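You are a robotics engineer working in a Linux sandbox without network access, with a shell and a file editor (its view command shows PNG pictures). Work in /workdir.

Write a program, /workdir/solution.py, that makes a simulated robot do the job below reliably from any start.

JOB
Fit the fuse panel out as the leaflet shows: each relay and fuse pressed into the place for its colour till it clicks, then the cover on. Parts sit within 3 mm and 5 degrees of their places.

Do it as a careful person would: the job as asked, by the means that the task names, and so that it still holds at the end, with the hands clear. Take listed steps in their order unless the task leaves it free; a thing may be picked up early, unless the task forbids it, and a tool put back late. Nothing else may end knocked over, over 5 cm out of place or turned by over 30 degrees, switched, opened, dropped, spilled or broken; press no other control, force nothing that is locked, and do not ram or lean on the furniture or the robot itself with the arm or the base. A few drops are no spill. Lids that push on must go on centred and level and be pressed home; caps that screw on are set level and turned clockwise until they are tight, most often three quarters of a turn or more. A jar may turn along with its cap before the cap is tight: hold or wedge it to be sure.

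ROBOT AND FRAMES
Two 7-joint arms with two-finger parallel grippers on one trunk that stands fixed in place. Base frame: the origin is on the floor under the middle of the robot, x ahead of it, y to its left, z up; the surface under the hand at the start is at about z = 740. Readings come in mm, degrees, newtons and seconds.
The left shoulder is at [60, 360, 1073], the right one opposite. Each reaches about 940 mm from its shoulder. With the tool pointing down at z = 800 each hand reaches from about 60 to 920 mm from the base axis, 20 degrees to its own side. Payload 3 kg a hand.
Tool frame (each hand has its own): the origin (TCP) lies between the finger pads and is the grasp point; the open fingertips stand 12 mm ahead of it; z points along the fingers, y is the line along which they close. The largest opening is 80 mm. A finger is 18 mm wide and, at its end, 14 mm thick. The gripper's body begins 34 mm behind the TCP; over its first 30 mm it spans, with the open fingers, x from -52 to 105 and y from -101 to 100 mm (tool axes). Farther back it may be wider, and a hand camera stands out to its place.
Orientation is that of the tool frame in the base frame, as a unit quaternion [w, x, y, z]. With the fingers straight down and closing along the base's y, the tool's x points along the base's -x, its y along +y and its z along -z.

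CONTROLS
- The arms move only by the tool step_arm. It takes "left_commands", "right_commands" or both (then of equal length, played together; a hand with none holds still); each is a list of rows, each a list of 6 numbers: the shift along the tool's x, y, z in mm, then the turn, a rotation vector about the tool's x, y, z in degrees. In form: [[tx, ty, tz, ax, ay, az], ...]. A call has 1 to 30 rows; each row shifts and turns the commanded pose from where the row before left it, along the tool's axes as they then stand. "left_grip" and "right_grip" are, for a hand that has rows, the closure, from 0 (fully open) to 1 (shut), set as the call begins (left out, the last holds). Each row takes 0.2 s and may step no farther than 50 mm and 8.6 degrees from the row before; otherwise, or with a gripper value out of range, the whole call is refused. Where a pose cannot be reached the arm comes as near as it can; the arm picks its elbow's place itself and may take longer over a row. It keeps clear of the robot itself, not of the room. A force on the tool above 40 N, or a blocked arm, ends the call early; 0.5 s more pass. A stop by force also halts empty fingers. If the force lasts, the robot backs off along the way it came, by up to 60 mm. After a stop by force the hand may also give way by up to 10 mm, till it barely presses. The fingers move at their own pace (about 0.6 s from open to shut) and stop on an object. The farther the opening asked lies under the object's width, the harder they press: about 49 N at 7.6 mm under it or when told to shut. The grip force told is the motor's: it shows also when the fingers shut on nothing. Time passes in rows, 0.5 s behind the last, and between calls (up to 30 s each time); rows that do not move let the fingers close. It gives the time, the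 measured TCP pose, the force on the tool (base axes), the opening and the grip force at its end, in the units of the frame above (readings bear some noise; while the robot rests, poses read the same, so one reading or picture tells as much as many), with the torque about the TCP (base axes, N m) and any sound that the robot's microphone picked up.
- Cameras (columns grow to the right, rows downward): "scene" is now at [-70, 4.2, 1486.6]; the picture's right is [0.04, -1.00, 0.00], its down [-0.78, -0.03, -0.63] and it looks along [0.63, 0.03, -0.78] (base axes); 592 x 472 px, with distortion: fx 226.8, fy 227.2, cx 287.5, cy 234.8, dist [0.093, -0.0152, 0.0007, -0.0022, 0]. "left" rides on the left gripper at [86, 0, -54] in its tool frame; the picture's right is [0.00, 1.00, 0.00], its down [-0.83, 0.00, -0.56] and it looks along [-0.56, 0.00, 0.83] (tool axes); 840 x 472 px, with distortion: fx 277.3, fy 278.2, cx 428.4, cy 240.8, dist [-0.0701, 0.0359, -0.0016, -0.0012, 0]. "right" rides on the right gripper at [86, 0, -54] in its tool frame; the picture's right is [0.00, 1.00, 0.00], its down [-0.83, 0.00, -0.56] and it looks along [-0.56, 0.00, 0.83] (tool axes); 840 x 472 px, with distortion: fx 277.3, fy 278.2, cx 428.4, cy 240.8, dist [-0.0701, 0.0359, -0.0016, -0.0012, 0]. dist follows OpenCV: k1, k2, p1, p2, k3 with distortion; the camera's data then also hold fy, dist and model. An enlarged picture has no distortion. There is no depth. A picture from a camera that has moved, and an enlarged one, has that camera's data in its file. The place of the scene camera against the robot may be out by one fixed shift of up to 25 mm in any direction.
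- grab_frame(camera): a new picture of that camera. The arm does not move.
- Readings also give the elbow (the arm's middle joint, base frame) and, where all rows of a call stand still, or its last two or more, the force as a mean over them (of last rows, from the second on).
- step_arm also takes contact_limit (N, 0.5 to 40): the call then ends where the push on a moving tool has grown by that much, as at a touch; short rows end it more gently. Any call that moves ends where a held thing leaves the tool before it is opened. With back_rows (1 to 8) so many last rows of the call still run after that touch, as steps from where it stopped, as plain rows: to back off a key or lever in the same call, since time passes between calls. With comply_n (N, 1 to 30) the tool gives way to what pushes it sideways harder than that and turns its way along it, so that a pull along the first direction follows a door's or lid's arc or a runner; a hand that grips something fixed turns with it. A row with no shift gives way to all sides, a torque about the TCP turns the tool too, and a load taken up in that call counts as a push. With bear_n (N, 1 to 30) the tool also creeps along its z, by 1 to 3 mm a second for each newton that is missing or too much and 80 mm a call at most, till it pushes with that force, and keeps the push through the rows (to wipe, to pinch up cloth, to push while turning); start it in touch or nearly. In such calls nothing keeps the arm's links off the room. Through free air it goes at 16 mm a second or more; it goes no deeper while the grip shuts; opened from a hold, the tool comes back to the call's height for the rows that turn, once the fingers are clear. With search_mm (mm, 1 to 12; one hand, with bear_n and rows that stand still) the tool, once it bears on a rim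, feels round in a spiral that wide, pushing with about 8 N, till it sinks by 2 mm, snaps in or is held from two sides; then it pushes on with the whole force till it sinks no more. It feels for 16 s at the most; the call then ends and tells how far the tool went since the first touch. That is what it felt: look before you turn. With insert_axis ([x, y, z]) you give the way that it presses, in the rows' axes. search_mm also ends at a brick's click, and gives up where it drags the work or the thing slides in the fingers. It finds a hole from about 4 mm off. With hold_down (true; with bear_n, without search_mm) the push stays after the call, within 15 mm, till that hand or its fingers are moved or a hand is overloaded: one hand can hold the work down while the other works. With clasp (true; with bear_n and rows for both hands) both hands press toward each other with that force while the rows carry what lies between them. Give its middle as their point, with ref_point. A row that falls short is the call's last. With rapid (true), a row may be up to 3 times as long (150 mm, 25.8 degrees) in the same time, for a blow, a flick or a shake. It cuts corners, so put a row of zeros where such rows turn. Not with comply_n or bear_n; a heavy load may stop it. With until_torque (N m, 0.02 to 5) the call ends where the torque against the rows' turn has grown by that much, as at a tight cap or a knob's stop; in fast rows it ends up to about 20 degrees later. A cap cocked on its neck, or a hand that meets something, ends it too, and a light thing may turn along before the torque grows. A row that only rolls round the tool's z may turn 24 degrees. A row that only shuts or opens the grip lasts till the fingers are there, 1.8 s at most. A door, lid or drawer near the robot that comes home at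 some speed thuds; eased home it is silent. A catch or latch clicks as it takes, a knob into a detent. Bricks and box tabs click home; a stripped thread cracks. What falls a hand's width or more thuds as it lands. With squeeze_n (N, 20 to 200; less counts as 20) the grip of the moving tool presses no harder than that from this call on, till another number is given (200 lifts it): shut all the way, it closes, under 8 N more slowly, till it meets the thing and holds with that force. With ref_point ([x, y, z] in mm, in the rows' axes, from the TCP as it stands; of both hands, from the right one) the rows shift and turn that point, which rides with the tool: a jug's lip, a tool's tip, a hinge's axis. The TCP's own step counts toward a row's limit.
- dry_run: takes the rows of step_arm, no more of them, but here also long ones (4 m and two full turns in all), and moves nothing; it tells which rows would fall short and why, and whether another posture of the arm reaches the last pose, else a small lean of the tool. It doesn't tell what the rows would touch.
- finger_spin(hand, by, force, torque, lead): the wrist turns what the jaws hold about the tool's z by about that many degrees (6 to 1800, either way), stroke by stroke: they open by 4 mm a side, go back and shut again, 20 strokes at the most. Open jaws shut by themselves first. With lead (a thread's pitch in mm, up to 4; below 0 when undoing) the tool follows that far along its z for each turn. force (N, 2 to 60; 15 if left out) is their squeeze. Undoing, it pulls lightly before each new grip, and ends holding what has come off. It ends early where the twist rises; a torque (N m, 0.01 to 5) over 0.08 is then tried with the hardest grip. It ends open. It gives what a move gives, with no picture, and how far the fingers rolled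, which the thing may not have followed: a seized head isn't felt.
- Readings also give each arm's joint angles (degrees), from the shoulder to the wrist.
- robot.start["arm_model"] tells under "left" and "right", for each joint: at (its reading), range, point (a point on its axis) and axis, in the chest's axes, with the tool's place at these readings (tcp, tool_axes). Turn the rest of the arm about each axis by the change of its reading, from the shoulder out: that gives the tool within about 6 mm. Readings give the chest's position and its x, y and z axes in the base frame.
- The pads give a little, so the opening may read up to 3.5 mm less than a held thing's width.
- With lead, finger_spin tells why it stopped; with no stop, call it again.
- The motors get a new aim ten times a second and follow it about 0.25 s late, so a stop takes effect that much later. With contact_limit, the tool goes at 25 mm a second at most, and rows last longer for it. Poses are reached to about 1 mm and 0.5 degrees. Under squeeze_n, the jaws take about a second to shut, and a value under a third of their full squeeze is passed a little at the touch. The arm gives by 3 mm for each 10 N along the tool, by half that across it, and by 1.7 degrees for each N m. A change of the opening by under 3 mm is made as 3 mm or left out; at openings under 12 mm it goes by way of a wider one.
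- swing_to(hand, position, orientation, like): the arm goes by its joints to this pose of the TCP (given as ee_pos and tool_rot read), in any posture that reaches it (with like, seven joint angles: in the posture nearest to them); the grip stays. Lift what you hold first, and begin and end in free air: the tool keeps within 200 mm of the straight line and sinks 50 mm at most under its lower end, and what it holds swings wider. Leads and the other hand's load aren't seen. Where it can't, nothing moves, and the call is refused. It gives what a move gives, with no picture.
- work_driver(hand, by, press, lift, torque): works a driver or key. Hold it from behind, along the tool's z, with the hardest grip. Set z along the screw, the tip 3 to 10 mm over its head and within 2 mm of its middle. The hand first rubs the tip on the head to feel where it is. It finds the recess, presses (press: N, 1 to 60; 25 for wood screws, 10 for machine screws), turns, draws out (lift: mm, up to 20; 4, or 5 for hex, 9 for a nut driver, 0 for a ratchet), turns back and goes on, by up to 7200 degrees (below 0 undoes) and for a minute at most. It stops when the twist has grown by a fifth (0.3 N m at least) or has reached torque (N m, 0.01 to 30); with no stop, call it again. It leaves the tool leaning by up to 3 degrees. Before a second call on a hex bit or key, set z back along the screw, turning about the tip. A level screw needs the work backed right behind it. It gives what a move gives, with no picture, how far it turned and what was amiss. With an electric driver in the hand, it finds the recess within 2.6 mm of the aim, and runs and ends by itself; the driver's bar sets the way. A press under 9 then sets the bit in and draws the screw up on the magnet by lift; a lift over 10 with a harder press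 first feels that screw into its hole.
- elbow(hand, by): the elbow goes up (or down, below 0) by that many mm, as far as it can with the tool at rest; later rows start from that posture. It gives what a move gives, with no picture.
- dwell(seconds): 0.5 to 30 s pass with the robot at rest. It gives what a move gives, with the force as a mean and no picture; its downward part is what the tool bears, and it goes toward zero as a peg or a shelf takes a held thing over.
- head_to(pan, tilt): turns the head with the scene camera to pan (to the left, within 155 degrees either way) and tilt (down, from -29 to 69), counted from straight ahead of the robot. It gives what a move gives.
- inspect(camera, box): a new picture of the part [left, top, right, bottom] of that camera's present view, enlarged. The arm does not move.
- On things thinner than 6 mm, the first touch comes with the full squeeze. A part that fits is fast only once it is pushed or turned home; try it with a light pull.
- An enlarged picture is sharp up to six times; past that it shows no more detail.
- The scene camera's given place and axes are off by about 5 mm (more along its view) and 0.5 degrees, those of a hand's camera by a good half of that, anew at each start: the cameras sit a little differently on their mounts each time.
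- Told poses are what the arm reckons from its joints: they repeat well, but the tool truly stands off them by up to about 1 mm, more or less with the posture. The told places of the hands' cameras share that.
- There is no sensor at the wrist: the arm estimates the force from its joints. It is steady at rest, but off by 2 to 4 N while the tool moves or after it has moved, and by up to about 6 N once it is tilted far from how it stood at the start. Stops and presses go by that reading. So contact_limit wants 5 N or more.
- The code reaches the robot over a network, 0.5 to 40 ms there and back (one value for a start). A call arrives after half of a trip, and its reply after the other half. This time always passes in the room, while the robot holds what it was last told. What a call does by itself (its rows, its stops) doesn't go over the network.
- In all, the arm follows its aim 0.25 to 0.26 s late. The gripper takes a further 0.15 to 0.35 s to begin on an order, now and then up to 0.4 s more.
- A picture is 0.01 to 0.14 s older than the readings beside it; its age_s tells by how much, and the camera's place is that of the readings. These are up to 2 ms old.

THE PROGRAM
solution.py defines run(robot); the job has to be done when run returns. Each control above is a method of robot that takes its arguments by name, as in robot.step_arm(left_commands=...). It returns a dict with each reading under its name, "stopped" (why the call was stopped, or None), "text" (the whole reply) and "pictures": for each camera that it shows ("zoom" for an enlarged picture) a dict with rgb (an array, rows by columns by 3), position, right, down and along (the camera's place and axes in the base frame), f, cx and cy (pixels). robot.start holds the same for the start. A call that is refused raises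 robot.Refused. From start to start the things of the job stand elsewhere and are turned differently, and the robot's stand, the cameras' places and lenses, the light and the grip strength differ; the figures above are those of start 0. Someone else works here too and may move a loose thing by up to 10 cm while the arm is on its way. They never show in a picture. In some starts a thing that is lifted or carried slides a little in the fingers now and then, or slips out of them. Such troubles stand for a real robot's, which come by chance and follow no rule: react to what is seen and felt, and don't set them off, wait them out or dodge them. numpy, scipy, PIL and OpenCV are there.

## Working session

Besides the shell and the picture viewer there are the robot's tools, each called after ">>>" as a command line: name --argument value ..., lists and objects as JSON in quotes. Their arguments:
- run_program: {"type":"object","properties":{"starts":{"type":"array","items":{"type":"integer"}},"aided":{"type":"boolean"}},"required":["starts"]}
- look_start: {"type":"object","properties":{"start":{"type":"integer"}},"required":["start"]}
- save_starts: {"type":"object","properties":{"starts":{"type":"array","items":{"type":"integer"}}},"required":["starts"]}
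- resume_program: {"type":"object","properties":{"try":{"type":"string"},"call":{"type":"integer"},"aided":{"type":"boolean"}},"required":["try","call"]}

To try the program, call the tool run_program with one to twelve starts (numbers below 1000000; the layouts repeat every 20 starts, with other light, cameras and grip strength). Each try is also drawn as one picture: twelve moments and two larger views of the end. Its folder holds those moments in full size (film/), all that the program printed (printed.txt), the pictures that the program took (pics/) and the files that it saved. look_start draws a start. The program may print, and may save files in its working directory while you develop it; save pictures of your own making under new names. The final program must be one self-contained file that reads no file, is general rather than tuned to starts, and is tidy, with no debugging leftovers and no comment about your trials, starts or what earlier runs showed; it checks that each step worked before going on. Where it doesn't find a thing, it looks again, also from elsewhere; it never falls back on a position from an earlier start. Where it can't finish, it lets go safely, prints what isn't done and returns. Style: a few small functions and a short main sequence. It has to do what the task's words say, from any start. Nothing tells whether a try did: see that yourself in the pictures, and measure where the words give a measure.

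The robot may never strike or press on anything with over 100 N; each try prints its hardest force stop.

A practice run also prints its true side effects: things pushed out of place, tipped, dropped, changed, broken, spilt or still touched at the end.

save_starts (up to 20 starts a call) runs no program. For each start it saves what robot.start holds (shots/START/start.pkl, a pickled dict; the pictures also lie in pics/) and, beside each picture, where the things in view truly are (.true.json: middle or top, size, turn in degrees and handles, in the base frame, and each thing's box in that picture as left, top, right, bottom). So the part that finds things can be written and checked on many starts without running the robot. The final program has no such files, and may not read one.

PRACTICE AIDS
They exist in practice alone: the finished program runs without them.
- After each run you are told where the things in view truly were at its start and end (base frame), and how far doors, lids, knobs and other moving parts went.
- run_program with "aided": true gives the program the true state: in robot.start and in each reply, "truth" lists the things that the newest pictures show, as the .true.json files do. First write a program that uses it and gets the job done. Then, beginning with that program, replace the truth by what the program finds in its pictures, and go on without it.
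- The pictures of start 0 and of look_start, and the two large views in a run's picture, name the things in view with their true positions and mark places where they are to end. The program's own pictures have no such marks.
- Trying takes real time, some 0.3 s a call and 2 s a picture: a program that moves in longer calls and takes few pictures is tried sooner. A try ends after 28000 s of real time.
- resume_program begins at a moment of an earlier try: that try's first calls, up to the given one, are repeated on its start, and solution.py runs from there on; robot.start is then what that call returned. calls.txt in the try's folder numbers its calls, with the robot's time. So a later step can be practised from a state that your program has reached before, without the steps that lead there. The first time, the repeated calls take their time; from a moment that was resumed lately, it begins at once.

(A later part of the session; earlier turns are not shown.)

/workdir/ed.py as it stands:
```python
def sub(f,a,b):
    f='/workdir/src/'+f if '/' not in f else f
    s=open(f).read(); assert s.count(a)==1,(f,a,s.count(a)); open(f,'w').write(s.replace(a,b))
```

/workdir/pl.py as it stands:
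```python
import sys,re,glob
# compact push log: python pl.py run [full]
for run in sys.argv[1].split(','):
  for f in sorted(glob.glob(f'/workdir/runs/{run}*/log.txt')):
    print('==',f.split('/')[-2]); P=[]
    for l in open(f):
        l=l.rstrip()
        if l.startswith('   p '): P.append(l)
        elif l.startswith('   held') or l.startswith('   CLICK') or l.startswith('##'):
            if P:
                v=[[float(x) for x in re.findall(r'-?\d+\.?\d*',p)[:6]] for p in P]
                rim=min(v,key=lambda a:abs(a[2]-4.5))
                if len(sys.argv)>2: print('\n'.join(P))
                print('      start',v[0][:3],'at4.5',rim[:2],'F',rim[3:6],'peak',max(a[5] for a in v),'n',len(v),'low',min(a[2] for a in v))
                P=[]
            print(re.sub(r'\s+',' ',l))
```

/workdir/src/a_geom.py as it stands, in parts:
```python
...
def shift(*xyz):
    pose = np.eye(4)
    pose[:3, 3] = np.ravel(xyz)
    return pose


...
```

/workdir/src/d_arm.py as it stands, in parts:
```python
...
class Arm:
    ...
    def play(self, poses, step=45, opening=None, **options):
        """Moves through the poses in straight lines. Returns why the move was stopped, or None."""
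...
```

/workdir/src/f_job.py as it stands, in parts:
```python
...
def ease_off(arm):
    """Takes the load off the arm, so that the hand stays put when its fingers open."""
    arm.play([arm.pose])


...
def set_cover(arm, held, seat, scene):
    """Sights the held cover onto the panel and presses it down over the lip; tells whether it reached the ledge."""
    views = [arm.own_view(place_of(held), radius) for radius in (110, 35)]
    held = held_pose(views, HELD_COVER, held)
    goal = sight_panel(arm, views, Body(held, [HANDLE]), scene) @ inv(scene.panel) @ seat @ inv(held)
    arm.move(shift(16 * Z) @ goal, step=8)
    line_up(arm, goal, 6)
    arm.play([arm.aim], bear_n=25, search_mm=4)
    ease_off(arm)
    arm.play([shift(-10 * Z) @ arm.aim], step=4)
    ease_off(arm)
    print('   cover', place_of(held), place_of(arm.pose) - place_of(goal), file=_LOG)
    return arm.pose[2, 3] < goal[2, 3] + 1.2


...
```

```bash
cd /workdir && grep -h -E "check|cover \[" runs/024*/log.txt; for s in 2 3 4 5; do echo == $s; grep -B6 -A3 "stopped" runs/024_start$s/log.txt | grep -E "   p |stopped" | cut -c1-150 | head -40; done
```

```text
   cover [ 0.59 -0.03 14.59] [ 0.41  0.9  -0.34]
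   check [ 1.04  0.41 -0.29] 1.2060247012064254
   cover [ 0.29 -0.16  8.93] [ 0.5   0.64 -0.12]
   check [0.06 1.04 1.22] 0.8143828638543613
   cover [-1.67  0.12  6.59] [-0.64  2.07 -2.71]
   check [0.16 0.81 1.41] 0.35928042104182206
   cover [ 2.1  -0.06  9.  ] [ 0.29  1.05 -0.11]
   check [ 0.96 -0.33  0.53] 1.374889445196848
   cover [-2.24 -0.14  6.49] [-0.69  0.28 -0.64]
   check [-0.83 -0.3   0.48] 1.172861048418632
== 2
   p [ 0.   -0.36  3.31] [ 4.3 -5.2 33.9] [ -6.2   1.7 -20.3] 0
   p [ 0.   -0.26  3.31] [-1.9 -7.8 37. ] [ -4.6   2.  -20.9] 0
   p [ 0.   -0.36  3.31] [ 0.5 -3.7 34.6] [ -5.2   0.9 -20. ] [1. 0. 0.]
196 t274 step_ right=1 -> [703.0, -125.0, 798.4] F [-1.6, -1.5, 4.8] gap 20.9 q [25, 45, -6, 94, 6, 41, 16] stopped in row 1 (right hand): the force o
   p [-0.2  -0.31  3.21] [-2.7 -0.4  4.9] [0. 0. 0.] 0
   p [-0.2  -0.21  3.31] [-0.3 -0.9  7.4] [-0.7  0.1 -2.6] 0
329 t467 step_ left=1 left_grip=1.0 -> [552.1, 49.7, 757.5] F [0.3, 0.5, 1.9] gap 20.5 q [18, 38, 13, 118, -18, 26, 23] stopped in row 1 (left hand): 
   p [0.11 0.03 2.39] [-1.3 -0.2 26.5] [ -4.2  -2.1 -14.5] 0
   p [0.11 0.03 2.39] [ 3.3  1.7 30. ] [ -6.1  -2.7 -17. ] 0
   p [ 0.11 -0.07  2.39] [ 1.2  0.9 34.3] [ -5.8  -2.3 -19.3] [1. 0. 0.]
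539 t759 step_ right=1 -> [652.6, -137.1, 792.9] F [1.5, 0.7, 1.3] gap 7.9 q [32, 39, -12, 107, 14, 36, 12] stopped in row 1 (right hand): the force o
559 t793 step_ right=1 bear_n=25 search_mm=4 -> [675.4, -53.5, 825.4] F [0.1, -2.8, 2.5] gap 13.7 q [1, 43, 25, 102, 10, 31, -80] stopped in row 1 (ri
== 3
34 t60 step_ right=4 contact_limit=8 -> [460.8, -139.3, 761.9] F [0.2, 0.2, 1.3] gap 27.2 q [26, 25, 2, 143, -4, 13, -149] stopped in row 4 (right han
43 t76 step_ right=18 -> [438.5, -61.7, 890.1] F [0.0, 0.6, 1.6] gap 0.0 q [27, 5, 10, 145, 61, 23, -72] stopped in row 13 (right hand): the held thin
## Setback: the right arm was stopped: stopped in row 13 (right hand): the held thing left the tool; the commanded pose is now the measured one.
   p [-0.15  0.09  3.4 ] [ 2.1  1.5 29.4] [ -5.9   0.8 -16.7] 0
   p [-0.25  0.09  3.4 ] [-3.5  3.8 36.2] [ -4.6   1.1 -19.2] 0
   p [-0.3   0.03  3.3 ] [-4.8  2.  34.4] [ -4.1   2.1 -18.8] [1. 0. 0.]
153 t258 step_ left=1 -> [653.1, 74.8, 799.7] F [-4.8, 1.6, 4.8] gap 21.1 q [43, 43, -18, 101, 20, 39, 13] stopped in row 1 (left hand): the force on 
   p [-0.3  -0.07  3.3 ] [-5.3  1.1  4.7] [0. 0. 0.] 0
   p [-0.35 -0.02  3.3 ] [-2.4  1.3  7.5] [-1.2  0.4 -2.5] 0
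289 t445 step_ left=4 contact_limit=8 -> [460.8, 139.9, 757.3] F [-0.7, 0.6, 1.2] gap 27.8 q [4, 28, 21, 137, -14, 26, -144] stopped in row 4 (left ha
597 t878 step_ right=3 -> [625.6, 1.3, 820.3] F [-4.6, -3.4, 3.7] gap 13.8 q [16, 43, 19, 97, -18, 45, -47] stopped in row 3 (right hand): the force o
== 4
   p [-0.03 -0.28  3.85] [ 0.4 -0.2 29.1] [ -4.8   2.6 -17.7] 0
   p [-0.03 -0.18  3.74] [-0.3 -3.  33.3] [ -4.9   4.5 -20.1] 0
   p [-0.09 -0.18  3.74] [-0.6 -4.5 34.9] [ -4.9   4.6 -20.9] [1. 0. 0.]
62 t90 step_ left=1 -> [653.8, 74.7, 797.4] F [-2.8, 2.0, 3.1] gap 21.1 q [46, 44, -22, 101, 24, 39, 11] stopped in row 1 (left hand): the force on th
   p [-0.08 -0.23  3.65] [-2.5  0.4  2.3] [0. 0. 0.] 0
   p [-0.13 -0.23  3.65] [-3.7  1.4  6.5] [-0.3  0.3 -2.5] 0
   p [0.29 0.27 3.74] [-8.8  5.7 37.5] [ -1.7   2.6 -22.3] 0
   p [0.04 0.12 3.84] [ 6.2  0.8 29.9] [ -7.    2.6 -21.4] 0
   p [0.14 0.06 3.63] [-2.7  3.  36.1] [ -5.1   2.7 -23.2] [1. 0. 0.]
202 t268 step_ left=1 -> [653.3, -75.2, 797.9] F [-2.6, 0.9, 4.5] gap 21.0 q [46, 54, -13, 78, 14, 48, 29] stopped in row 1 (left hand): the force on 
   p [0.04 0.01 3.64] [-2.9  1.   3.8] [0. 0. 0.] 0
   p [0.09 0.01 3.63] [-1.   0.9  6.7] [-0.8  0.2 -2.5] 0
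308 t416 step_ left=4 contact_limit=8 -> [455.2, 142.9, 755.3] F [0.5, -0.1, -0.4] gap 32.5 q [38, 26, -7, 143, 16, 12, 77] stopped in row 4 (left han
== 5
   p [-0.08  0.04  3.4 ] [ 1.5  3.1 30.1] [ -5.6  -0.1 -18.6] 0
   p [-0.13  0.04  3.4 ] [ 0.5  2.1 33.2] [ -4.8   1.1 -20.9] 0
   p [-0.13  0.04  3.4 ] [-2.7  1.1 35.5] [ -3.9   1.9 -21.9] [1. 0. 0.]
58 t83 step_ left=1 -> [703.5, 75.2, 798.9] F [-2.4, 1.5, 3.8] gap 21.0 q [43, 51, -23, 88, 25, 46, 10] stopped in row 1 (left hand): the force on the
   p [-0.18  0.04  3.3 ] [-1.1  0.8  3.4] [0. 0. 0.] 0
   p [-0.18  0.04  3.3 ] [-5.1  1.7  9.3] [-0.1  0.1 -2.5] 0
   p [ 0.14 -0.18  4.47] [ 1.2 -3.6 33.5] [ -5.1  -1.5 -20.5] 0
   p [ 0.14 -0.18  4.37] [ 1.4 -3.5 33.5] [ -5.6  -1.8 -20.5] 0
   p [ 0.14 -0.18  4.37] [ 1.3 -1.9 33.7] [ -6.1  -1.9 -20.5] [1. 0. 0.]
171 t235 step_ right=1 -> [703.7, -24.8, 798.0] F [-2.4, 0.0, 7.8] gap 21.3 q [38, 53, -13, 81, 14, 48, 20] stopped in row 1 (right hand): the force o
   p [ 0.5  -0.08  3.67] [-2.4 -1.2  5.5] [0. 0. 0.] 0
   p [ 0.5  -0.13  3.67] [ 1.8 -0.1  8.1] [-1.4 -0.3 -2.5] 0
   p [ 0.39 -0.13  3.57] [ 2.4 -0.2 23.7] [ -5.   -1.2 -12.4] 0
   p [ 0.34 -0.13  3.77] [ 6.  -1.5 26.2] [ -6.4  -0.8 -15.1] 0
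   p [ 0.39 -0.13  3.77] [ 3.6 -2.7 31.4] [ -6.3  -0.9 -17.6] [1. 0. 0.]
179 t240 step_ right=1 -> [703.4, -24.9, 798.0] F [-0.8, -0.6, 7.2] gap 21.3 q [38, 52, -13, 82, 14, 47, 20] stopped in row 1 (right hand): the force 
   p [ 0.4  -0.08  3.67] [-0.8 -1.8  4.9] [0. 0. 0.] 0
   p [ 0.4  -0.08  3.67] [-0.9 -2.9  8.9] [-0.7 -0.5 -2.5] 0
   p [ 0.28 -0.18  3.47] [ 0.3 -4.2 26.9] [ -4.3  -1.7 -14.8] 0
   p [ 0.23 -0.19  3.37] [ 3.9 -1.  28.3] [ -6.3  -2.9 -17.2] 0
   p [ 0.23 -0.19  3.37] [ 2.4 -2.  32.3] [ -6.5  -2.6 -19.4] [1. 0. 0.]
188 t247 step_ right=1 -> [702.8, -25.0, 797.3] F [-1.2, -1.8, 6.1] gap 21.3 q [38, 52, -13, 83, 14, 45, 20] stopped in row 1 (right hand): the force 
   p [ 0.14 -0.08  2.97] [-1.2 -3.   3.8] [0. 0. 0.] 0
   p [ 0.18 -0.08  2.97] [ 0.3 -1.3  7.4] [-0.4 -0.7 -2.5] 0
   p [-0.04 -0.39  2.7 ] [ 9.5  0.5 29.3] [ -8.5  -1.9 -18.1] [-1. -0. -0.]
   p [-0.04 -0.34  2.69] [ 6.8 -6.8 32.3] [ -9.    0.5 -19.4] [-1. -0. -0.]
   p [-0.44 -0.29  2.4 ] [11.8 -5.1 30.7] [ -9.9  -0.1 -19.2] [0. 1. 0.]
199 t255 step_ right=1 -> [702.6, -24.9, 795.1] F [-3.1, -3.1, 8.8] gap 21.3 q [38, 52, -13, 83, 13, 44, 21] stopped in row 1 (right hand): the force 
590 t811 step_ right=1 bear_n=25 search_mm=4 -> [675.1, 0.4, 820.8] F [0.2, -1.1, 3.3] gap 13.7 q [-5, 52, 37, 95, -15, 33, -59] stopped in row 1 (rig
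```

View /workdir/runs/024_start5/film.png

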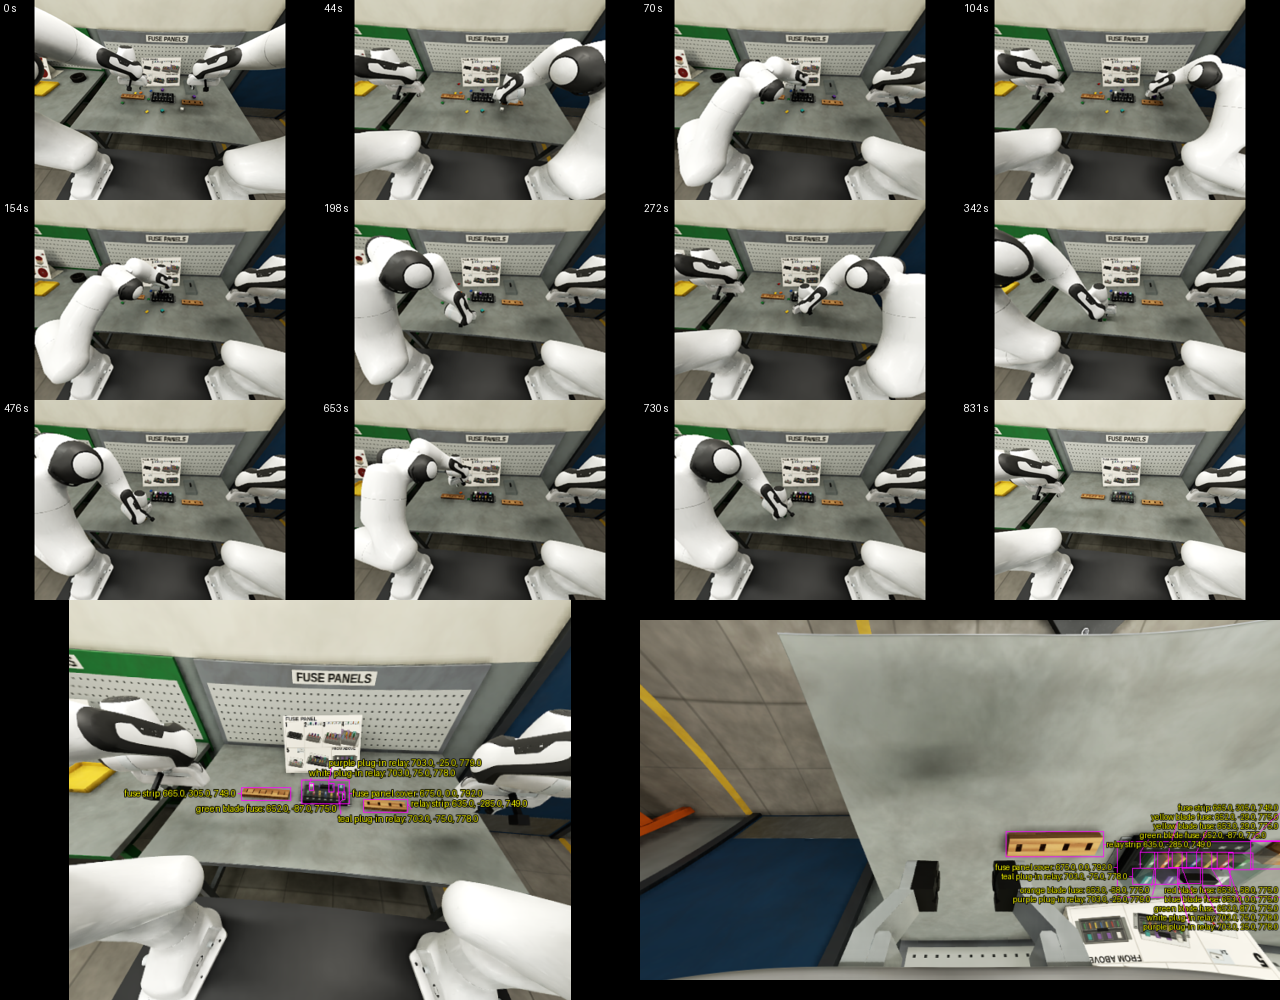

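```bash
cd /workdir && python pl.py 024 | grep -E "==|start|CLICK" | awk '/==/{print; next} /start/{s=$0; next} {print s, $0}' | sed -E 's/ +/ /g; s/start \[[^]]*\] //' | cut -c1-130; sed -n '/^ *> choose_grasp/h; $!d' runs/024_start2/log.txt >/dev/null; for s in 2 4 5; do grep -B8 -A4 "bear_n" runs/024_start$s/log.txt | sed -E 's/q \[[^]]*\]//' | cut -c1-420; echo; done
```

```text
== 024_start2
 at4.5 [-0.08, 0.05] F [-4.9, 3.5, 29.2] peak 33.7 n 13 low 3.48 CLICK [-0.31 -0.26 0.38] [ 2.6 -0.4 29.3] 13
 at4.5 [0.11, -0.11] F [3.2, -0.8, 24.1] peak 27.5 n 11 low 3.66 CLICK [-0.43 -0.01 1.46] [ 5. -3.7 26.2] 11
 at4.5 [-0.12, -0.05] F [-1.8, 0.1, 18.2] peak 23.3 n 11 low 2.32 CLICK [-0.02 -0.01 1.02] [ 0.3 -1.3 21.6] 11
 at4.5 [0.3, -0.31] F [2.1, -2.9, 26.0] peak 37.0 n 25 low 1.24 CLICK [-0.35 -0.11 0.61] [-9.8 -4. 35.3] 25
 at4.5 [-0.22, 0.0] F [1.9, -1.2, 18.1] peak 21.4 n 11 low 1.37 CLICK [-0.17 -0.15 -0.34] [-1.1 -0.4 22.9] 11
 at4.5 [-0.18, -0.14] F [-3.2, 0.5, 13.3] peak 27.1 n 12 low 2.48 CLICK [ 0.07 0.1 -1.31] [ 3.7 3.2 23.9] 12
 at4.5 [0.63, 0.19] F [2.1, 0.0, 10.6] peak 18.3 n 10 low 2.49 CLICK [ 0.18 -0.11 -0.21] [ 3. 0.2 18.6] 10
 at4.5 [-0.04, 0.2] F [-0.5, 0.7, 11.7] peak 31.5 n 13 low 2.46 CLICK [-0.05 0.2 -1.24] [-9.8 -0.5 35.3] 13
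 at4.5 [-0.08, 0.02] F [-0.1, 0.0, 16.7] peak 29.5 n 12 low 2.77 CLICK [ 0.52 0.12 -1.13] [-9.5 -0.8 30.4] 12
 at4.5 [0.0, -0.4] F [0.3, -1.4, 12.0] peak 24.0 n 10 low 2.72 CLICK [ 0.2 0. -0.58] [-0.5 -1.4 21.4] 10
 at4.5 [0.16, -0.07] F [-1.5, 0.7, 15.8] peak 34.3 n 13 low 2.39 CLICK [ 0.21 -0.17 -1.51] [-0.7 1. 1.1] 13
== 024_start3
 at4.5 [0.3, 0.13] F [3.6, 0.8, 26.2] peak 36.2 n 20 low 1.8 CLICK [-0.29 -0.27 0.81] [-2.1 0.9 29.2] 20
 at4.5 [-0.09, 0.24] F [1.9, 0.8, 18.8] peak 19.9 n 9 low 2.16 CLICK [0.16 0.45 0.46] [ 1.2 1.6 22. ] 9
 at4.5 [0.05, -0.06] F [-0.3, 1.0, 25.2] peak 25.2 n 11 low 2.3 CLICK [-0.3 -0.16 0.59] [-2.7 2.6 27.7] 11
 at4.5 [0.32, 0.17] F [4.3, -2.2, 19.4] peak 29.6 n 11 low 3.75 CLICK [-1.03 -0.13 0.35] [ 6. -2.2 23.7] 11
 at4.5 [0.35, 0.24] F [2.4, 0.6, 16.5] peak 19.5 n 10 low 1.14 CLICK [ 0. 0.19 -0.26] [-0.2 -1. 22.3] 10
 at4.5 [0.08, -0.09] F [1.6, -0.3, 17.5] peak 20.3 n 10 low 3.07 CLICK [ 0.23 -0.34 -0.23] [-1.2 -2.4 21.6] 10
 at4.5 [0.04, 0.22] F [2.4, 1.2, 18.8] peak 30.6 n 13 low 0.8 CLICK [ 0.69 -0.47 -0.69] [ 9.7 2.4 26.4] 13
 at4.5 [-0.03, -0.14] F [3.1, 0.8, 13.0] peak 30.0 n 13 low 1.02 CLICK [ 0.02 0.06 -1.08] [-0.2 -0.1 34.4] 13
 at4.5 [0.08, 0.01] F [-1.7, 1.1, 14.1] peak 21.1 n 10 low 2.24 CLICK [ 0.12 0.1 -0.86] [ 1.8 2.6 22.1] 10
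 at4.5 [0.16, 0.25] F [-0.8, 0.3, 14.4] peak 20.1 n 9 low 3.38 CLICK [0.1 0.14 0.59] [ 4.7 1.7 17.9] 9
 at4.5 [0.26, 0.08] F [-1.9, 0.1, 18.6] peak 33.5 n 13 low 2.55 CLICK [ 0.52 0.08 -0.36] [-5.8 1.8 28.9] 13
== 024_start4
 at4.5 [0.17, 0.02] F [1.4, 0.0, 21.9] peak 36.7 n 25 low 1.14 CLICK [-0.18 -0.28 0.15] [-9.7 1.8 33.3] 25
 at4.5 [0.07, 0.33] F [2.6, 2.4, 21.6] peak 21.6 n 9 low 4.6 CLICK [0.02 0.33 1.7 ] [ 0.4 2.2 22. ] 9
 at4.5 [0.06, 0.19] F [-0.1, 4.5, 33.5] peak 33.5 n 14 low 1.77 CLICK [0.06 0.14 0.78] [-2.8 5.9 34.6] 14
 at4.5 [0.14, 0.22] F [-0.2, 2.9, 33.5] peak 37.5 n 29 low 1.64 CLICK [0.04 0.06 1.14] [-2.9 2.4 32.1] 29
 at4.5 [-0.32, -0.13] F [0.8, 0.1, 16.2] peak 21.8 n 10 low 1.89 CLICK [ 0.17 -0.08 0.19] [ 1.3 -1. 21.9] 10
 at4.5 [-0.03, 0.3] F [1.5, 2.0, 14.5] peak 31.4 n 13 low 2.25 CLICK [ 0.62 0.05 -1.26] [-7.9 0.5 30.6] 13
 at4.5 [-0.01, -0.05] F [1.4, -0.3, 11.4] peak 32.8 n 13 low 2.26 CLICK [ 0.53 0.14 -1.44] [-10.2 0.1 31.4] 13
 at4.5 [0.24, -0.23] F [2.3, -2.6, 19.3] peak 36.4 n 13 low 2.79 CLICK [ 1.29 0.32 -0.52] [-4.7 -2.9 33.2] 13
 at4.5 [-0.02, 0.13] F [0.3, -2.0, 17.1] peak 30.6 n 12 low 2.97 CLICK [ 0.98 0.18 -1.43] [-6.1 -2.2 30.3] 12
 at4.5 [0.56, -0.08] F [4.9, -2.4, 16.3] peak 35.6 n 13 low 2.65 CLICK [ 1.17 -0.34 -0.66] [-3.9 -0.5 30.8] 13
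 at4.5 [0.61, 0.21] F [5.3, 0.9, 9.5] peak 24.5 n 11 low 2.09 CLICK [ 0.11 0.06 -1.01] [ 1.4 -0.2 24.5] 11
== 024_start5
 at4.5 [0.23, 0.24] F [5.2, 3.0, 27.0] peak 35.5 n 21 low 2.19 CLICK [0.23 0.39 0.79] [ 3.1 -0.2 29.8] 21
 at4.5 [0.11, -0.05] F [5.7, -2.0, 23.9] peak 27.6 n 11 low 2.4 CLICK [0.01 0.05 0.6 ] [ 4.3 0.9 26.6] 11
 at4.5 [0.14, -0.18] F [1.2, -3.6, 33.5] peak 33.7 n 43 low 2.4 CLICK [ 0.13 -0.03 0.77] [-3.1 -4.3 6.5] 43
 at4.5 [-0.03, 0.11] F [-0.4, 2.1, 24.6] peak 27.7 n 11 low 3.88 CLICK [-0.32 0. 0.88] [ 2.5 -1.7 24.7] 11
 at4.5 [-0.11, 0.1] F [1.8, 1.8, 10.7] peak 15.3 n 10 low 3.58 CLICK [ 0.15 0.2 -0.22] [ 0.1 0.1 15. ] 10
 at4.5 [0.44, 0.17] F [4.6, -0.4, 21.7] peak 32.9 n 13 low 2.14 CLICK [ 0.18 -0.13 -0.66] [ 2.4 -2.3 29.5] 13
 at4.5 [0.64, 0.18] F [0.9, -0.2, 11.2] peak 17.7 n 10 low 1.29 CLICK [ 0.03 -0.22 -0.71] [ 2.7 1.2 17.7] 10
 at4.5 [-0.0, 0.02] F [-0.5, -1.1, 14.5] peak 28.8 n 12 low 2.73 CLICK [ 0.15 0.07 -0.68] [ 0.4 1.6 24.2] 12
 at4.5 [-0.11, 0.09] F [-1.1, 1.5, 13.6] peak 27.4 n 12 low 2.07 CLICK [ 0.47 0.24 -1.22] [ 0. -0.3 26.1] 12
 at4.5 [0.72, 0.14] F [-1.2, -1.2, 15.1] peak 21.4 n 10 low 1.72 CLICK [ 0.15 0.28 -0.69] [-2.7 -3.1 22.6] 10
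 at4.5 [0.35, -0.08] F [4.8, 0.4, 12.5] peak 28.7 n 13 low 2.28 CLICK [-0.01 -0.04 -0.72] [ 0.9 0.5 29.1] 13
== 024_start6
 at4.5 [0.41, -0.02] F [-1.3, 1.3, 19.9] peak 28.3 n 11 low 3.48 CLICK [-0.69 -0.17 0.08] [ 4.3 -0.4 27.4] 11
 at4.5 [-0.07, 0.07] F [0.0, 2.4, 23.7] peak 26.4 n 10 low 3.77 CLICK [-0.52 0.17 0.47] [ 4.3 1.3 25.6] 10
 at4.5 [0.17, 0.2] F [0.9, 0.1, 17.4] peak 27.8 n 11 low 3.1 CLICK [-0.67 -0.05 -0. ] [ 4.9 -1. 23.4] 11
 at4.5 [0.01, -0.05] F [4.9, -4.6, 27.3] peak 28.1 n 12 low 4.59 CLICK [ 0.21 -0.2 1.28] [-0.7 -1. 27.9] 12
 at4.5 [0.17, -0.01] F [3.0, 0.0, 15.1] peak 18.9 n 11 low 1.31 CLICK [ 0.07 -0.05 -0.49] [ 0.2 -3.4 22.4] 11
 at4.5 [-0.37, 0.05] F [-2.0, 1.1, 16.1] peak 33.1 n 13 low 2.63 CLICK [ 1.08 -0. -0.87] [-10. -2.9 33.7] 13
 at4.5 [0.56, 0.32] F [2.0, 0.3, 13.1] peak 29.4 n 13 low 2.53 CLICK [ 1.11 0.17 -1.88] [-5.1 0.8 30.6] 13
 at4.5 [-0.14, -0.37] F [0.2, 0.7, 8.9] peak 32.9 n 12 low 2.62 CLICK [ 0.66 -0.12 -1.58] [-5.5 0.2 29.4] 12
 at4.5 [0.55, 0.22] F [0.0, 1.8, 11.1] peak 31.8 n 13 low 2.17 CLICK [ 1.05 0.42 -1.63] [-9.4 -1.9 32.5] 13
 at4.5 [0.83, 0.5] F [2.1, 1.5, 16.1] peak 32.2 n 14 low 2.06 CLICK [ 0.28 0.29 -1.43] [-9.5 1.7 34.8] 14
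 at4.5 [0.16, 0.33] F [-0.9, 1.4, 15.5] peak 31.6 n 12 low 2.11 CLICK [ 0.46 0.42 -1.49] [-10.9 1.4 31.7] 12
552 t782 step_ right=27 -> [675.3, -56.7, 860.3] F [1.8, -0.9, -1.5] gap 13.7   ['stops so far: 3, the hardest at 47 N']
553 inspect {'camera': 'right', 'box': [17, 12, 835, 472]} 
554 inspect {'camera': 'right', 'box': [265, 253, 587, 434]} 
   > best_of 0.57/50 [24.65  0.8  80.45] 0.0s
555 t785 step_ right=3 -> [675.3, -55.0, 841.6] F [0.6, -0.4, -1.8] gap 13.7   ['stops so far: 3, the hardest at 47 N']
556 t786 step_ right=1 -> [674.2, -54.7, 836.1] F [1.4, -1.1, -1.0] gap 13.7   ['stops so far: 3, the hardest at 47 N']
557 t787 step_ right=1 -> [675.8, -54.1, 834.5] F [3.2, -1.0, -2.0] gap 13.7   ['stops so far: 3, the hardest at 47 N']
558 t787 step_ right=1 -> [674.5, -54.1, 831.4] F [1.7, -2.1, -1.0] gap 13.7   ['stops so far: 3, the hardest at 47 N']
559 t793 step_ right=1 bear_n=25 search_mm=4 -> [675.4, -53.5, 825.4] F [0.1, -2.8, 2.5] gap 13.7  stopped in row 1 (right hand): it sank and bears again, or is held from two sides; the commanded pose is now the measured one ['the right tool went since the first touch: [-0.1, 0.0, -0.4]', 'stops so far: 3, the hardest at 47 N', 'stopped in row 1 (right hand): it sank and bears again, or is held from two sides; the co
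560 t794 step_ right=1 -> [675.3, -53.6, 825.4] F [1.4, -0.7, 0.3] gap 13.7   ['stops so far: 3, the hardest at 47 N']
561 t795 step_ right=3 -> [675.4, -53.5, 825.3] F [-6.0, -3.3, 19.5] gap 13.7   ['stops so far: 3, the hardest at 47 N']
562 t796 step_ right=1 -> [675.4, -53.6, 825.3] F [1.3, -1.2, 1.5] gap 13.7   ['stops so far: 3, the hardest at 47 N']
   cover [ 0.59 -0.03 14.59] [ 0.41  0.9  -0.34]

542 t734 step_ right=21 -> [626.0, -0.3, 857.8] F [-0.2, 0.1, -1.5] gap 13.7   ['stops so far: 2, the hardest at 43 N']
543 inspect {'camera': 'right', 'box': [11, 12, 829, 472]} 
544 inspect {'camera': 'right', 'box': [235, 244, 605, 452]} 
   > best_of 0.52/59 [-0.74  0.74 81.38] 0.0s
545 t737 step_ right=3 -> [626.3, -0.9, 835.0] F [0.3, -1.3, -2.0] gap 13.7   ['stops so far: 2, the hardest at 43 N']
546 t738 step_ right=1 -> [625.3, -1.3, 829.5] F [-0.2, 0.7, -0.8] gap 13.7   ['stops so far: 2, the hardest at 43 N']
547 t738 step_ right=1 -> [626.1, -1.3, 827.2] F [-1.3, -0.7, -2.2] gap 13.7   ['stops so far: 2, the hardest at 43 N']
548 t739 step_ right=1 -> [626.3, -1.4, 824.5] F [0.0, -1.7, -0.6] gap 13.7   ['stops so far: 2, the hardest at 43 N']
549 t757 step_ right=1 bear_n=25 search_mm=4 -> [625.2, -0.4, 817.8] F [0.0, -0.9, 6.1] gap 13.7   ['the right tool went since the first touch: [-0.5, 0.7, -0.7]', 'stops so far: 2, the hardest at 43 N']
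550 t757 step_ right=1 -> [625.2, 0.0, 817.8] F [-5.4, -9.6, 18.2] gap 13.9   ['stops so far: 2, the hardest at 43 N']
551 t758 step_ right=3 -> [625.1, 0.5, 816.2] F [-11.2, -11.8, 33.0] gap 14.4   ['stops so far: 2, the hardest at 43 N']
552 t759 step_ right=1 -> [625.1, 0.7, 815.8] F [-6.2, -9.9, 19.6] gap 14.2   ['stops so far: 2, the hardest at 43 N']
   cover [-1.67  0.12  6.59] [-0.64  2.07 -2.71]

583 t800 step_ right=29 -> [674.5, 0.4, 860.9] F [1.1, 3.7, -0.1] gap 13.7   ['stops so far: 5, the hardest at 43 N']
584 inspect {'camera': 'right', 'box': [18, 12, 836, 472]} 
585 inspect {'camera': 'right', 'box': [253, 231, 601, 427]} 
   > best_of 0.59/55 [31.4  -0.34 78.59] 0.0s
586 t803 step_ right=3 -> [675.0, -0.8, 837.2] F [1.8, 1.1, -2.8] gap 13.7   ['stops so far: 5, the hardest at 43 N']
587 t804 step_ right=1 -> [674.9, -0.1, 831.7] F [1.4, 2.0, 0.1] gap 13.7   ['stops so far: 5, the hardest at 43 N']
588 t804 step_ right=1 -> [674.8, -1.4, 829.9] F [1.6, 0.9, -1.0] gap 13.7   ['stops so far: 5, the hardest at 43 N']
589 t805 step_ right=1 -> [674.9, -0.2, 826.5] F [0.4, 0.5, -0.6] gap 13.7   ['stops so far: 5, the hardest at 43 N']
590 t811 step_ right=1 bear_n=25 search_mm=4 -> [675.1, 0.4, 820.8] F [0.2, -1.1, 3.3] gap 13.7  stopped in row 1 (right hand): it sank and bears again, or is held from two sides; the commanded pose is now the measured one ['the right tool went since the first touch: [-0.1, 0.0, -0.3]', 'stops so far: 5, the hardest at 43 N', 'stopped in row 1 (right hand): it sank and bears again, or is held from two sides; the comm
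591 t812 step_ right=1 -> [675.2, 0.4, 820.8] F [1.1, 0.4, 1.7] gap 13.7   ['stops so far: 5, the hardest at 43 N']
592 t813 step_ right=3 -> [675.2, 0.4, 820.8] F [-6.5, -2.5, 20.8] gap 13.7   ['stops so far: 5, the hardest at 43 N']
593 t814 step_ right=1 -> [675.2, 0.4, 820.8] F [0.4, 1.4, 0.9] gap 13.7   ['stops so far: 5, the hardest at 43 N']
   cover [ 2.1  -0.06  9.  ] [ 0.29  1.05 -0.11]
```

```bash
cd /workdir && cat > /tmp/e.py <<'EOF'
from ed import sub
sub('f_job.py',"""    arm.play([arm.aim], bear_n=25, search_mm=4)
    ease_off(arm)
    arm.play([shift(-10 * Z) @ arm.aim], step=4)
""","""    arm.play([arm.aim], bear_n=25, search_mm=4)
    arm.aim = arm.pose
    arm.play([shift(-10 * Z) @ arm.aim], step=4)
""")
EOF
python /tmp/e.py && ./build dev; grep -E "^##|choose_grasp|best_of|find_parts|stopped" runs/024_start3/log.txt | head -30 | sed -E 's/q \[[^]]*\]//' | cut -c1-330
```

```text
1360 solution.py
   > best_of 0.95/280 [625.2   -0.28 776.98] 0.0s
   > best_of 0.99/304 [625.71   0.08 775.8 ] 0.0s
   > best_of 0.85/87 [852.04  18.3  743.94] 0.0s
   > best_of 0.15/3 0.73/132 0.02/0 [ 757.86 -381.5   788.16] 0.0s
   > find_parts teal[ 464. -304.  751.] orange[760.  31. 745.] purple[ 802. -227.  751.] yellow[423. 303. 745.] yellow[734. 222. 745.] blue[629. 499. 744.] green[796. 195. 745.] red[744. 374. 744.] green[591. 138. 744.] purple[ 716. -158.  751.] white[ 423. -417.  751.] 2.2s
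   > choose_grasp move right cost 10.0 w 28.0 op 40.0 [ 422.49 -416.56  757.42] lean 0 0.1s
   > best_of 0.81/104 [ 421.72 -416.08  751.96] 0.0s
   > choose_grasp move right cost 10.0 w 28.0 op 40.0 [ 421.72 -416.09  758.46] lean 0 0.1s
34 t60 step_ right=4 contact_limit=8 -> [460.8, -139.3, 761.9] F [0.2, 0.2, 1.3] gap 27.2  stopped in row 4 (right hand): the force on the tool changed by as much as was asked; the commanded pose now lies on the row's line, as far along as the tool got ["stopped in row 4 (right hand): the force on the tool changed by as much as 
   > choose_grasp pass right cost 0.0 w 28.0 op 40.0 [ 453.21 -140.    759.3 ] lean 0 0.1s
   > best_of 0.79/127 [ 460.22 -139.74  751.9 ] 0.0s
   > choose_grasp pass right cost 0.0 w 28.0 op 40.0 [ 452.72 -139.75  760.4 ] lean 0 0.1s
43 t76 step_ right=18 -> [438.5, -61.7, 890.1] F [0.0, 0.6, 1.6] gap 0.0  stopped in row 13 (right hand): the held thing left the tool; the commanded pose is now the measured one ['heard: thud', 'stopped in row 13 (right hand): the held thing left the tool; the commanded pose is now the measured one']
## Setback: the right arm was stopped: stopped in row 13 (right hand): the held thing left the tool; the commanded pose is now the measured one.
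   > best_of 0.88/112 [851.19  17.53 744.9 ] 0.0s
   > best_of 0.82/156 0.11/3 0.01/0 [ 757.98 -380.66  788.7 ] 0.0s
   > find_parts purple[ 716. -158.  751.] blue[631. 498. 744.] orange[760.  32. 744.] red[743. 373. 744.] yellow[734. 222. 744.] green[795. 194. 745.] yellow[424. 302. 744.] green[593. 138. 745.] purple[ 803. -227.  751.] white[384.  30. 754.] teal[ 464. -304.  751.] 2.6s
   > choose_grasp move right cost 18.7 w 36.4 op 48.4 [379.18  29.68 763.75] lean 0 0.2s
   > best_of 0.42/35 None 0.0s
   > best_of 0.31/39 0.61/152 0.23/22 0.35/35 0.31/39 0.61/151 0.22/27 0.31/38 [383.91  30.3  753.65] 0.0s
   > choose_grasp move left cost 18.0 w 36.4 op 48.4 [378.67  30.43 763.15] lean 0 0.2s
   > best_of 0.41/34 None 0.0s
   > best_of 0.32/45 0.70/198 0.26/30 0.42/51 0.25/35 0.70/199 0.20/20 0.42/51 [384.02  30.09 754.43] 0.0s
   > choose_grasp move right cost 18.8 w 36.4 op 48.4 [378.84  30.19 763.93] lean 0 0.2s
   > best_of 0.41/34 None 0.0s
   > best_of 0.29/37 0.70/198 0.23/22 0.36/37 0.29/37 0.70/198 0.20/25 0.33/43 [383.99  30.34 754.43] 0.0s
   > choose_grasp move left cost 18.0 w 36.4 op 48.4 [378.77  30.48 763.93] lean 0 0.2s
   > best_of 0.40/32 None 0.0s
   > best_of 0.33/48 0.71/206 0.24/25 0.38/41 0.29/35 0.71/206 0.24/25 0.31/37 [384.1   29.95 754.11] 0.0s
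## Setback: no grasp fits the white relay.
```

>>> run_program --starts '[7,8,9,10,11,12]'

```text
start 7: the program ran to its end; ended at 818 s after 602 calls; force stops 4, the hardest at 56 N; side effects: none; picture: runs/025_start7/film.png
truly, at the start (base frame, mm): fuse panel cover middle [780.0, -350.0, 768.0], turned 62.0 degrees; green blade fuse middle [757.0, 309.0, 744.0], turned 40.0 degrees; red blade fuse middle [478.0, 332.0, 744.0], turned 77.0 degrees; yellow blade fuse middle [540.0, 166.0, 744.0], turned -55.0 degrees; blue blade fuse middle [505.0, 26.0, 744.0], turned 135.0 degrees; yellow blade fuse middle [618.0, 84.0, 748.0], turned 84.0 degrees; orange blade fuse middle [703.0, 238.0, 744.0], turned 161.0 degrees; green blade fuse middle [762.0, 90.0, 744.0], turned 131.0 degrees; white plug-in relay middle [488.0, -31.0, 751.0], turned -82.0 degrees; purple plug-in relay middle [606.0, -514.0, 751.0], turned 36.0 degrees; purple plug-in relay middle [432.0, -211.0, 751.0], turned -105.0 degrees; teal plug-in relay middle [443.0, -142.0, 751.0], turned -177.0 degrees; relay strip middle [585.0, -335.0, 749.0], turned -90.0 degrees; fuse strip middle [615.0, 255.0, 749.0], turned -90.0 degrees; leaflet middle [908.0, 65.0, 873.0], turned -91.0 degrees
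truly, at the end (base frame, mm): fuse panel cover middle [625.0, -50.0, 792.0], turned 90.0 degrees; green blade fuse middle [603.0, 37.0, 775.0], turned 90.0 degrees; red blade fuse middle [603.0, 8.0, 775.0], turned 90.0 degrees; yellow blade fuse middle [602.0, -79.0, 775.0], turned -90.0 degrees; blue blade fuse middle [603.0, -50.0, 775.0], turned 90.0 degrees; yellow blade fuse middle [603.0, -21.0, 775.0], turned 90.0 degrees; orange blade fuse middle [603.0, -108.0, 775.0], turned 90.0 degrees; green blade fuse middle [602.0, -137.0, 775.0], turned 90.0 degrees; white plug-in relay middle [653.0, 25.0, 778.0], turned -90.0 degrees; purple plug-in relay middle [653.0, -25.0, 778.0], turned -90.0 degrees; purple plug-in relay middle [653.0, -75.0, 778.0], turned -90.0 degrees; teal plug-in relay middle [653.0, -125.0, 778.0], turned -90.0 degrees; relay strip middle [585.0, -335.0, 749.0], turned -90.0 degrees; fuse strip middle [615.0, 255.0, 749.0], turned -90.0 degrees
Setback: the fingers closed on 0.0 mm instead of 28 mm.

start 8: the program ran to its end; ended at 802 s after 609 calls; force stops 7, the hardest at 62 N; side effects: none; picture: runs/025_start8/film.png
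truly, at the start (base frame, mm): fuse panel cover middle [758.0, -266.0, 768.0], turned -108.0 degrees; green blade fuse middle [529.0, 437.0, 744.0], turned 62.0 degrees; red blade fuse middle [714.0, 249.0, 744.0], turned 32.0 degrees; yellow blade fuse middle [697.0, 349.0, 744.0], turned 180.0 degrees; blue blade fuse middle [751.0, 164.0, 744.0], turned -135.0 degrees; yellow blade fuse middle [527.0, 161.0, 744.0], turned 72.0 degrees; orange blade fuse middle [433.0, 244.0, 744.0], turned 161.0 degrees; green blade fuse middle [459.0, 445.0, 744.0], turned 38.0 degrees; white plug-in relay middle [474.0, -46.0, 751.0], turned 98.0 degrees; purple plug-in relay middle [466.0, -252.0, 751.0], turned -88.0 degrees; purple plug-in relay middle [736.0, 89.0, 751.0], turned 98.0 degrees; teal plug-in relay middle [465.0, 118.0, 751.0], turned -84.0 degrees; relay strip middle [585.0, -185.0, 749.0], turned -90.0 degrees; fuse strip middle [578.0, 376.0, 749.0], turned -92.0 degrees; leaflet middle [896.0, 109.0, 873.0], turned -89.0 degrees
truly, at the end (base frame, mm): fuse panel cover middle [625.0, 100.0, 792.0], turned -90.0 degrees; green blade fuse middle [603.0, 13.0, 775.0], turned -90.0 degrees; red blade fuse middle [603.0, 158.0, 775.0], turned 90.0 degrees; yellow blade fuse middle [603.0, 129.0, 775.0], turned 90.0 degrees; blue blade fuse middle [603.0, 100.0, 775.0], turned 90.0 degrees; yellow blade fuse middle [603.0, 71.0, 775.0], turned 90.0 degrees; orange blade fuse middle [603.0, 42.0, 775.0], turned 90.0 degrees; green blade fuse middle [603.0, 187.0, 775.0], turned 90.0 degrees; white plug-in relay middle [653.0, 175.0, 778.0], turned -90.0 degrees; purple plug-in relay middle [653.0, 125.0, 778.0], turned -90.0 degrees; purple plug-in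 relay middle [653.0, 75.0, 778.0], turned 90.0 degrees; teal plug-in relay middle [653.0, 25.0, 778.0], turned -90.0 degrees; fuse strip middle [578.0, 376.0, 749.0], turned -92.0 degrees; relay strip middle [585.0, -185.0, 749.0], turned -90.0 degrees

start 9: the program ran to its end; ended at 817 s after 589 calls; force stops 4, the hardest at 45 N; side effects: none; picture: runs/025_start9/film.png
truly, at the start (base frame, mm): fuse panel cover middle [790.0, -266.0, 768.0], turned -28.0 degrees; green blade fuse middle [721.0, 217.0, 744.0], turned 68.0 degrees; red blade fuse middle [527.0, 57.0, 744.0], turned -19.0 degrees; yellow blade fuse middle [671.0, 315.0, 744.0], turned -175.0 degrees; blue blade fuse middle [548.0, 216.0, 744.0], turned 25.0 degrees; yellow blade fuse middle [722.0, 63.0, 744.0], turned -166.0 degrees; orange blade fuse middle [408.0, 117.0, 744.0], turned 1.0 degrees; green blade fuse middle [667.0, 538.0, 744.0], turned 54.0 degrees; white plug-in relay middle [677.0, -77.0, 757.0], turned -23.0 degrees; purple plug-in relay middle [396.0, -283.0, 751.0], turned 148.0 degrees; purple plug-in relay middle [656.0, -446.0, 751.0], turned -106.0 degrees; teal plug-in relay middle [524.0, -13.0, 751.0], turned 95.0 degrees; relay strip middle [585.0, -235.0, 749.0], turned -90.0 degrees; fuse strip middle [615.0, 355.0, 749.0], turned -90.0 degrees
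truly, at the end (base frame, mm): fuse panel cover middle [625.0, 50.0, 792.0], turned 90.0 degrees; green blade fuse middle [603.0, 137.0, 775.0], turned 90.0 degrees; red blade fuse middle [603.0, 108.0, 775.0], turned 90.0 degrees; yellow blade fuse middle [603.0, 21.0, 775.0], turned 90.0 degrees; blue blade fuse middle [603.0, 50.0, 775.0], turned 90.0 degrees; yellow blade fuse middle [603.0, 79.0, 775.0], turned 90.0 degrees; orange blade fuse middle [603.0, -8.0, 775.0], turned 90.0 degrees; green blade fuse middle [603.0, -37.0, 775.0], turned 90.0 degrees; white plug-in relay middle [653.0, 125.0, 778.0], turned -90.0 degrees; purple plug-in relay middle [653.0, 75.0, 779.0], turned -90.0 degrees; purple plug-in relay middle [653.0, 25.0, 778.0], turned -90.0 degrees; teal plug-in relay middle [653.0, -25.0, 778.0], turned 90.0 degrees; fuse strip middle [615.0, 355.0, 749.0], turned -90.0 degrees; relay strip middle [585.0, -235.0, 749.0], turned -90.0 degrees
Setback: the fingers closed on 0.0 mm instead of 29 mm.

start 10: the program ran to its end; ended at 767 s after 570 calls; force stops 2, the hardest at 43 N; side effects: none; picture: runs/025_start10/film.png
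truly, at the start (base frame, mm): fuse panel cover middle [728.0, -285.0, 768.0], turned -42.0 degrees; green blade fuse middle [399.0, 116.0, 744.0], turned -42.0 degrees; red blade fuse middle [704.0, 166.0, 744.0], turned 127.0 degrees; yellow blade fuse middle [389.0, 249.0, 744.0], turned 139.0 degrees; blue blade fuse middle [713.0, 329.0, 744.0], turned -77.0 degrees; yellow blade fuse middle [554.0, 217.0, 744.0], turned -70.0 degrees; orange blade fuse middle [411.0, 384.0, 744.0], turned 28.0 degrees; green blade fuse middle [634.0, 228.0, 744.0], turned 111.0 degrees; white plug-in relay middle [436.0, -303.0, 751.0], turned -147.0 degrees; purple plug-in relay middle [374.0, -72.0, 751.0], turned -139.0 degrees; purple plug-in relay middle [712.0, -14.0, 751.0], turned -138.0 degrees; teal plug-in relay middle [447.0, 14.0, 751.0], turned 83.0 degrees; relay strip middle [535.0, -235.0, 749.0], turned -90.0 degrees; fuse strip middle [565.0, 355.0, 749.0], turned -90.0 degrees; leaflet middle [863.0, 80.0, 873.0], turned -90.0 degrees
truly, at the end (base frame, mm): fuse panel cover middle [575.0, 50.0, 792.0], turned -90.0 degrees; green blade fuse middle [553.0, 137.0, 775.0], turned 90.0 degrees; red blade fuse middle [553.0, 108.0, 775.0], turned 90.0 degrees; yellow blade fuse middle [554.0, 79.0, 775.0], turned 90.0 degrees; blue blade fuse middle [553.0, 50.0, 775.0], turned 90.0 degrees; yellow blade fuse middle [553.0, 21.0, 775.0], turned 90.0 degrees; orange blade fuse middle [553.0, -8.0, 775.0], turned 90.0 degrees; green blade fuse middle [552.0, -37.0, 775.0], turned 90.0 degrees; white plug-in relay middle [603.0, 125.0, 779.0], turned -90.0 degrees; purple plug-in relay middle [603.0, 75.0, 778.0], turned -90.0 degrees; purple plug-in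 relay middle [603.0, 25.0, 778.0], turned -90.0 degrees; teal plug-in relay middle [603.0, -25.0, 778.0], turned 90.0 degrees; fuse strip middle [565.0, 355.0, 749.0], turned -90.0 degrees; relay strip middle [535.0, -235.0, 749.0], turned -90.0 degrees
Setback: the fuse has slid too far to be pressed in.

start 11: the program ran to its end; ended at 977 s after 688 calls; force stops 1, the hardest at 56 N; side effects: none; picture: runs/025_start11/film.png
truly, at the start (base frame, mm): fuse panel cover middle [664.0, -377.0, 768.0], turned -91.0 degrees; green blade fuse middle [616.0, 128.0, 744.0], turned -174.0 degrees; red blade fuse middle [689.0, 137.0, 744.0], turned 106.0 degrees; yellow blade fuse middle [425.0, 78.0, 744.0], turned -88.0 degrees; blue blade fuse middle [337.0, 142.0, 744.0], turned -143.0 degrees; yellow blade fuse middle [375.0, -16.0, 744.0], turned -79.0 degrees; orange blade fuse middle [690.0, 287.0, 744.0], turned -152.0 degrees; green blade fuse middle [687.0, 229.0, 744.0], turned -160.0 degrees; white plug-in relay middle [446.0, 4.0, 751.0], turned 4.0 degrees; purple plug-in relay middle [450.0, -144.0, 751.0], turned 180.0 degrees; purple plug-in relay middle [541.0, -192.0, 754.0], turned -72.0 degrees; teal plug-in relay middle [696.0, -104.0, 751.0], turned -16.0 degrees; fuse strip middle [565.0, 255.0, 749.0], turned -90.0 degrees; relay strip middle [535.0, -335.0, 749.0], turned -90.0 degrees
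truly, at the end (base frame, mm): fuse panel cover middle [575.0, -51.0, 792.0], turned -90.0 degrees; green blade fuse middle [553.0, 37.0, 775.0], turned 90.0 degrees; red blade fuse middle [553.0, 8.0, 775.0], turned 90.0 degrees; yellow blade fuse middle [553.0, -79.0, 775.0], turned -90.0 degrees; blue blade fuse middle [553.0, -50.0, 775.0], turned 90.0 degrees; yellow blade fuse middle [553.0, -21.0, 775.0], turned -90.0 degrees; orange blade fuse middle [553.0, -108.0, 775.0], turned 90.0 degrees; green blade fuse middle [552.0, -137.0, 775.0], turned 90.0 degrees; white plug-in relay middle [603.0, 25.0, 778.0], turned 90.0 degrees; purple plug-in relay middle [603.0, -75.0, 778.0], turned -90.0 degrees; purple plug-in relay middle [603.0, -25.0, 779.0], turned -90.0 degrees; teal plug-in relay middle [603.0, -125.0, 778.0], turned -90.0 degrees; relay strip middle [535.0, -335.0, 749.0], turned -90.0 degrees; fuse strip middle [565.0, 255.0, 749.0], turned -90.0 degrees
Setback: the fingers met something on the way down.
Setback: the fingers met something on the way down.
Setback: the fingers met something on the way down.
Setback: what was taken up is not in the fingers as it should be.

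start 12: the program ran to its end; ended at 864 s after 614 calls; force stops 0; side effects: none; picture: runs/025_start12/film.png
truly, at the start (base frame, mm): fuse panel cover middle [739.0, -351.0, 768.0], turned -89.0 degrees; green blade fuse middle [693.0, 373.0, 744.0], turned -171.0 degrees; red blade fuse middle [711.0, 211.0, 744.0], turned -86.0 degrees; yellow blade fuse middle [423.0, 103.0, 744.0], turned -172.0 degrees; blue blade fuse middle [464.0, 47.0, 744.0], turned 81.0 degrees; yellow blade fuse middle [511.0, 367.0, 744.0], turned -43.0 degrees; orange blade fuse middle [428.0, 182.0, 744.0], turned 91.0 degrees; green blade fuse middle [674.0, 95.0, 744.0], turned 143.0 degrees; white plug-in relay middle [714.0, -103.0, 751.0], turned -89.0 degrees; purple plug-in relay middle [385.0, -333.0, 751.0], turned 56.0 degrees; purple plug-in relay middle [425.0, -84.0, 751.0], turned 48.0 degrees; teal plug-in relay middle [735.0, -205.0, 751.0], turned -175.0 degrees; relay strip middle [535.0, -335.0, 749.0], turned -90.0 degrees; fuse strip middle [554.0, 249.0, 749.0], turned -90.0 degrees; leaflet middle [894.0, -3.0, 873.0], turned -91.0 degrees
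truly, at the end (base frame, mm): fuse panel cover middle [575.0, -50.0, 792.0], turned -90.0 degrees; green blade fuse middle [553.0, 37.0, 775.0], turned 90.0 degrees; red blade fuse middle [553.0, 8.0, 775.0], turned 90.0 degrees; yellow blade fuse middle [553.0, -21.0, 775.0], turned 90.0 degrees; blue blade fuse middle [552.0, -50.0, 775.0], turned 90.0 degrees; yellow blade fuse middle [553.0, -79.0, 775.0], turned 90.0 degrees; orange blade fuse middle [553.0, -108.0, 775.0], turned 90.0 degrees; green blade fuse middle [553.0, -137.0, 775.0], turned 90.0 degrees; white plug-in relay middle [602.0, 25.0, 778.0], turned -90.0 degrees; purple plug-in relay middle [603.0, -25.0, 778.0], turned -90.0 degrees; purple plug-in relay middle [603.0, -75.0, 779.0], turned -90.0 degrees; teal plug-in relay middle [603.0, -125.0, 778.0], turned -90.0 degrees; relay strip middle [535.0, -335.0, 749.0], turned -90.0 degrees; fuse strip middle [554.0, 249.0, 749.0], turned -90.0 degrees
Setback: the fingers closed on 0.0 mm instead of 29 mm.
Setback: the left arm was stopped: stopped in row 4 (left hand): the held thing left the tool; the commanded pose is now the measured one.
```

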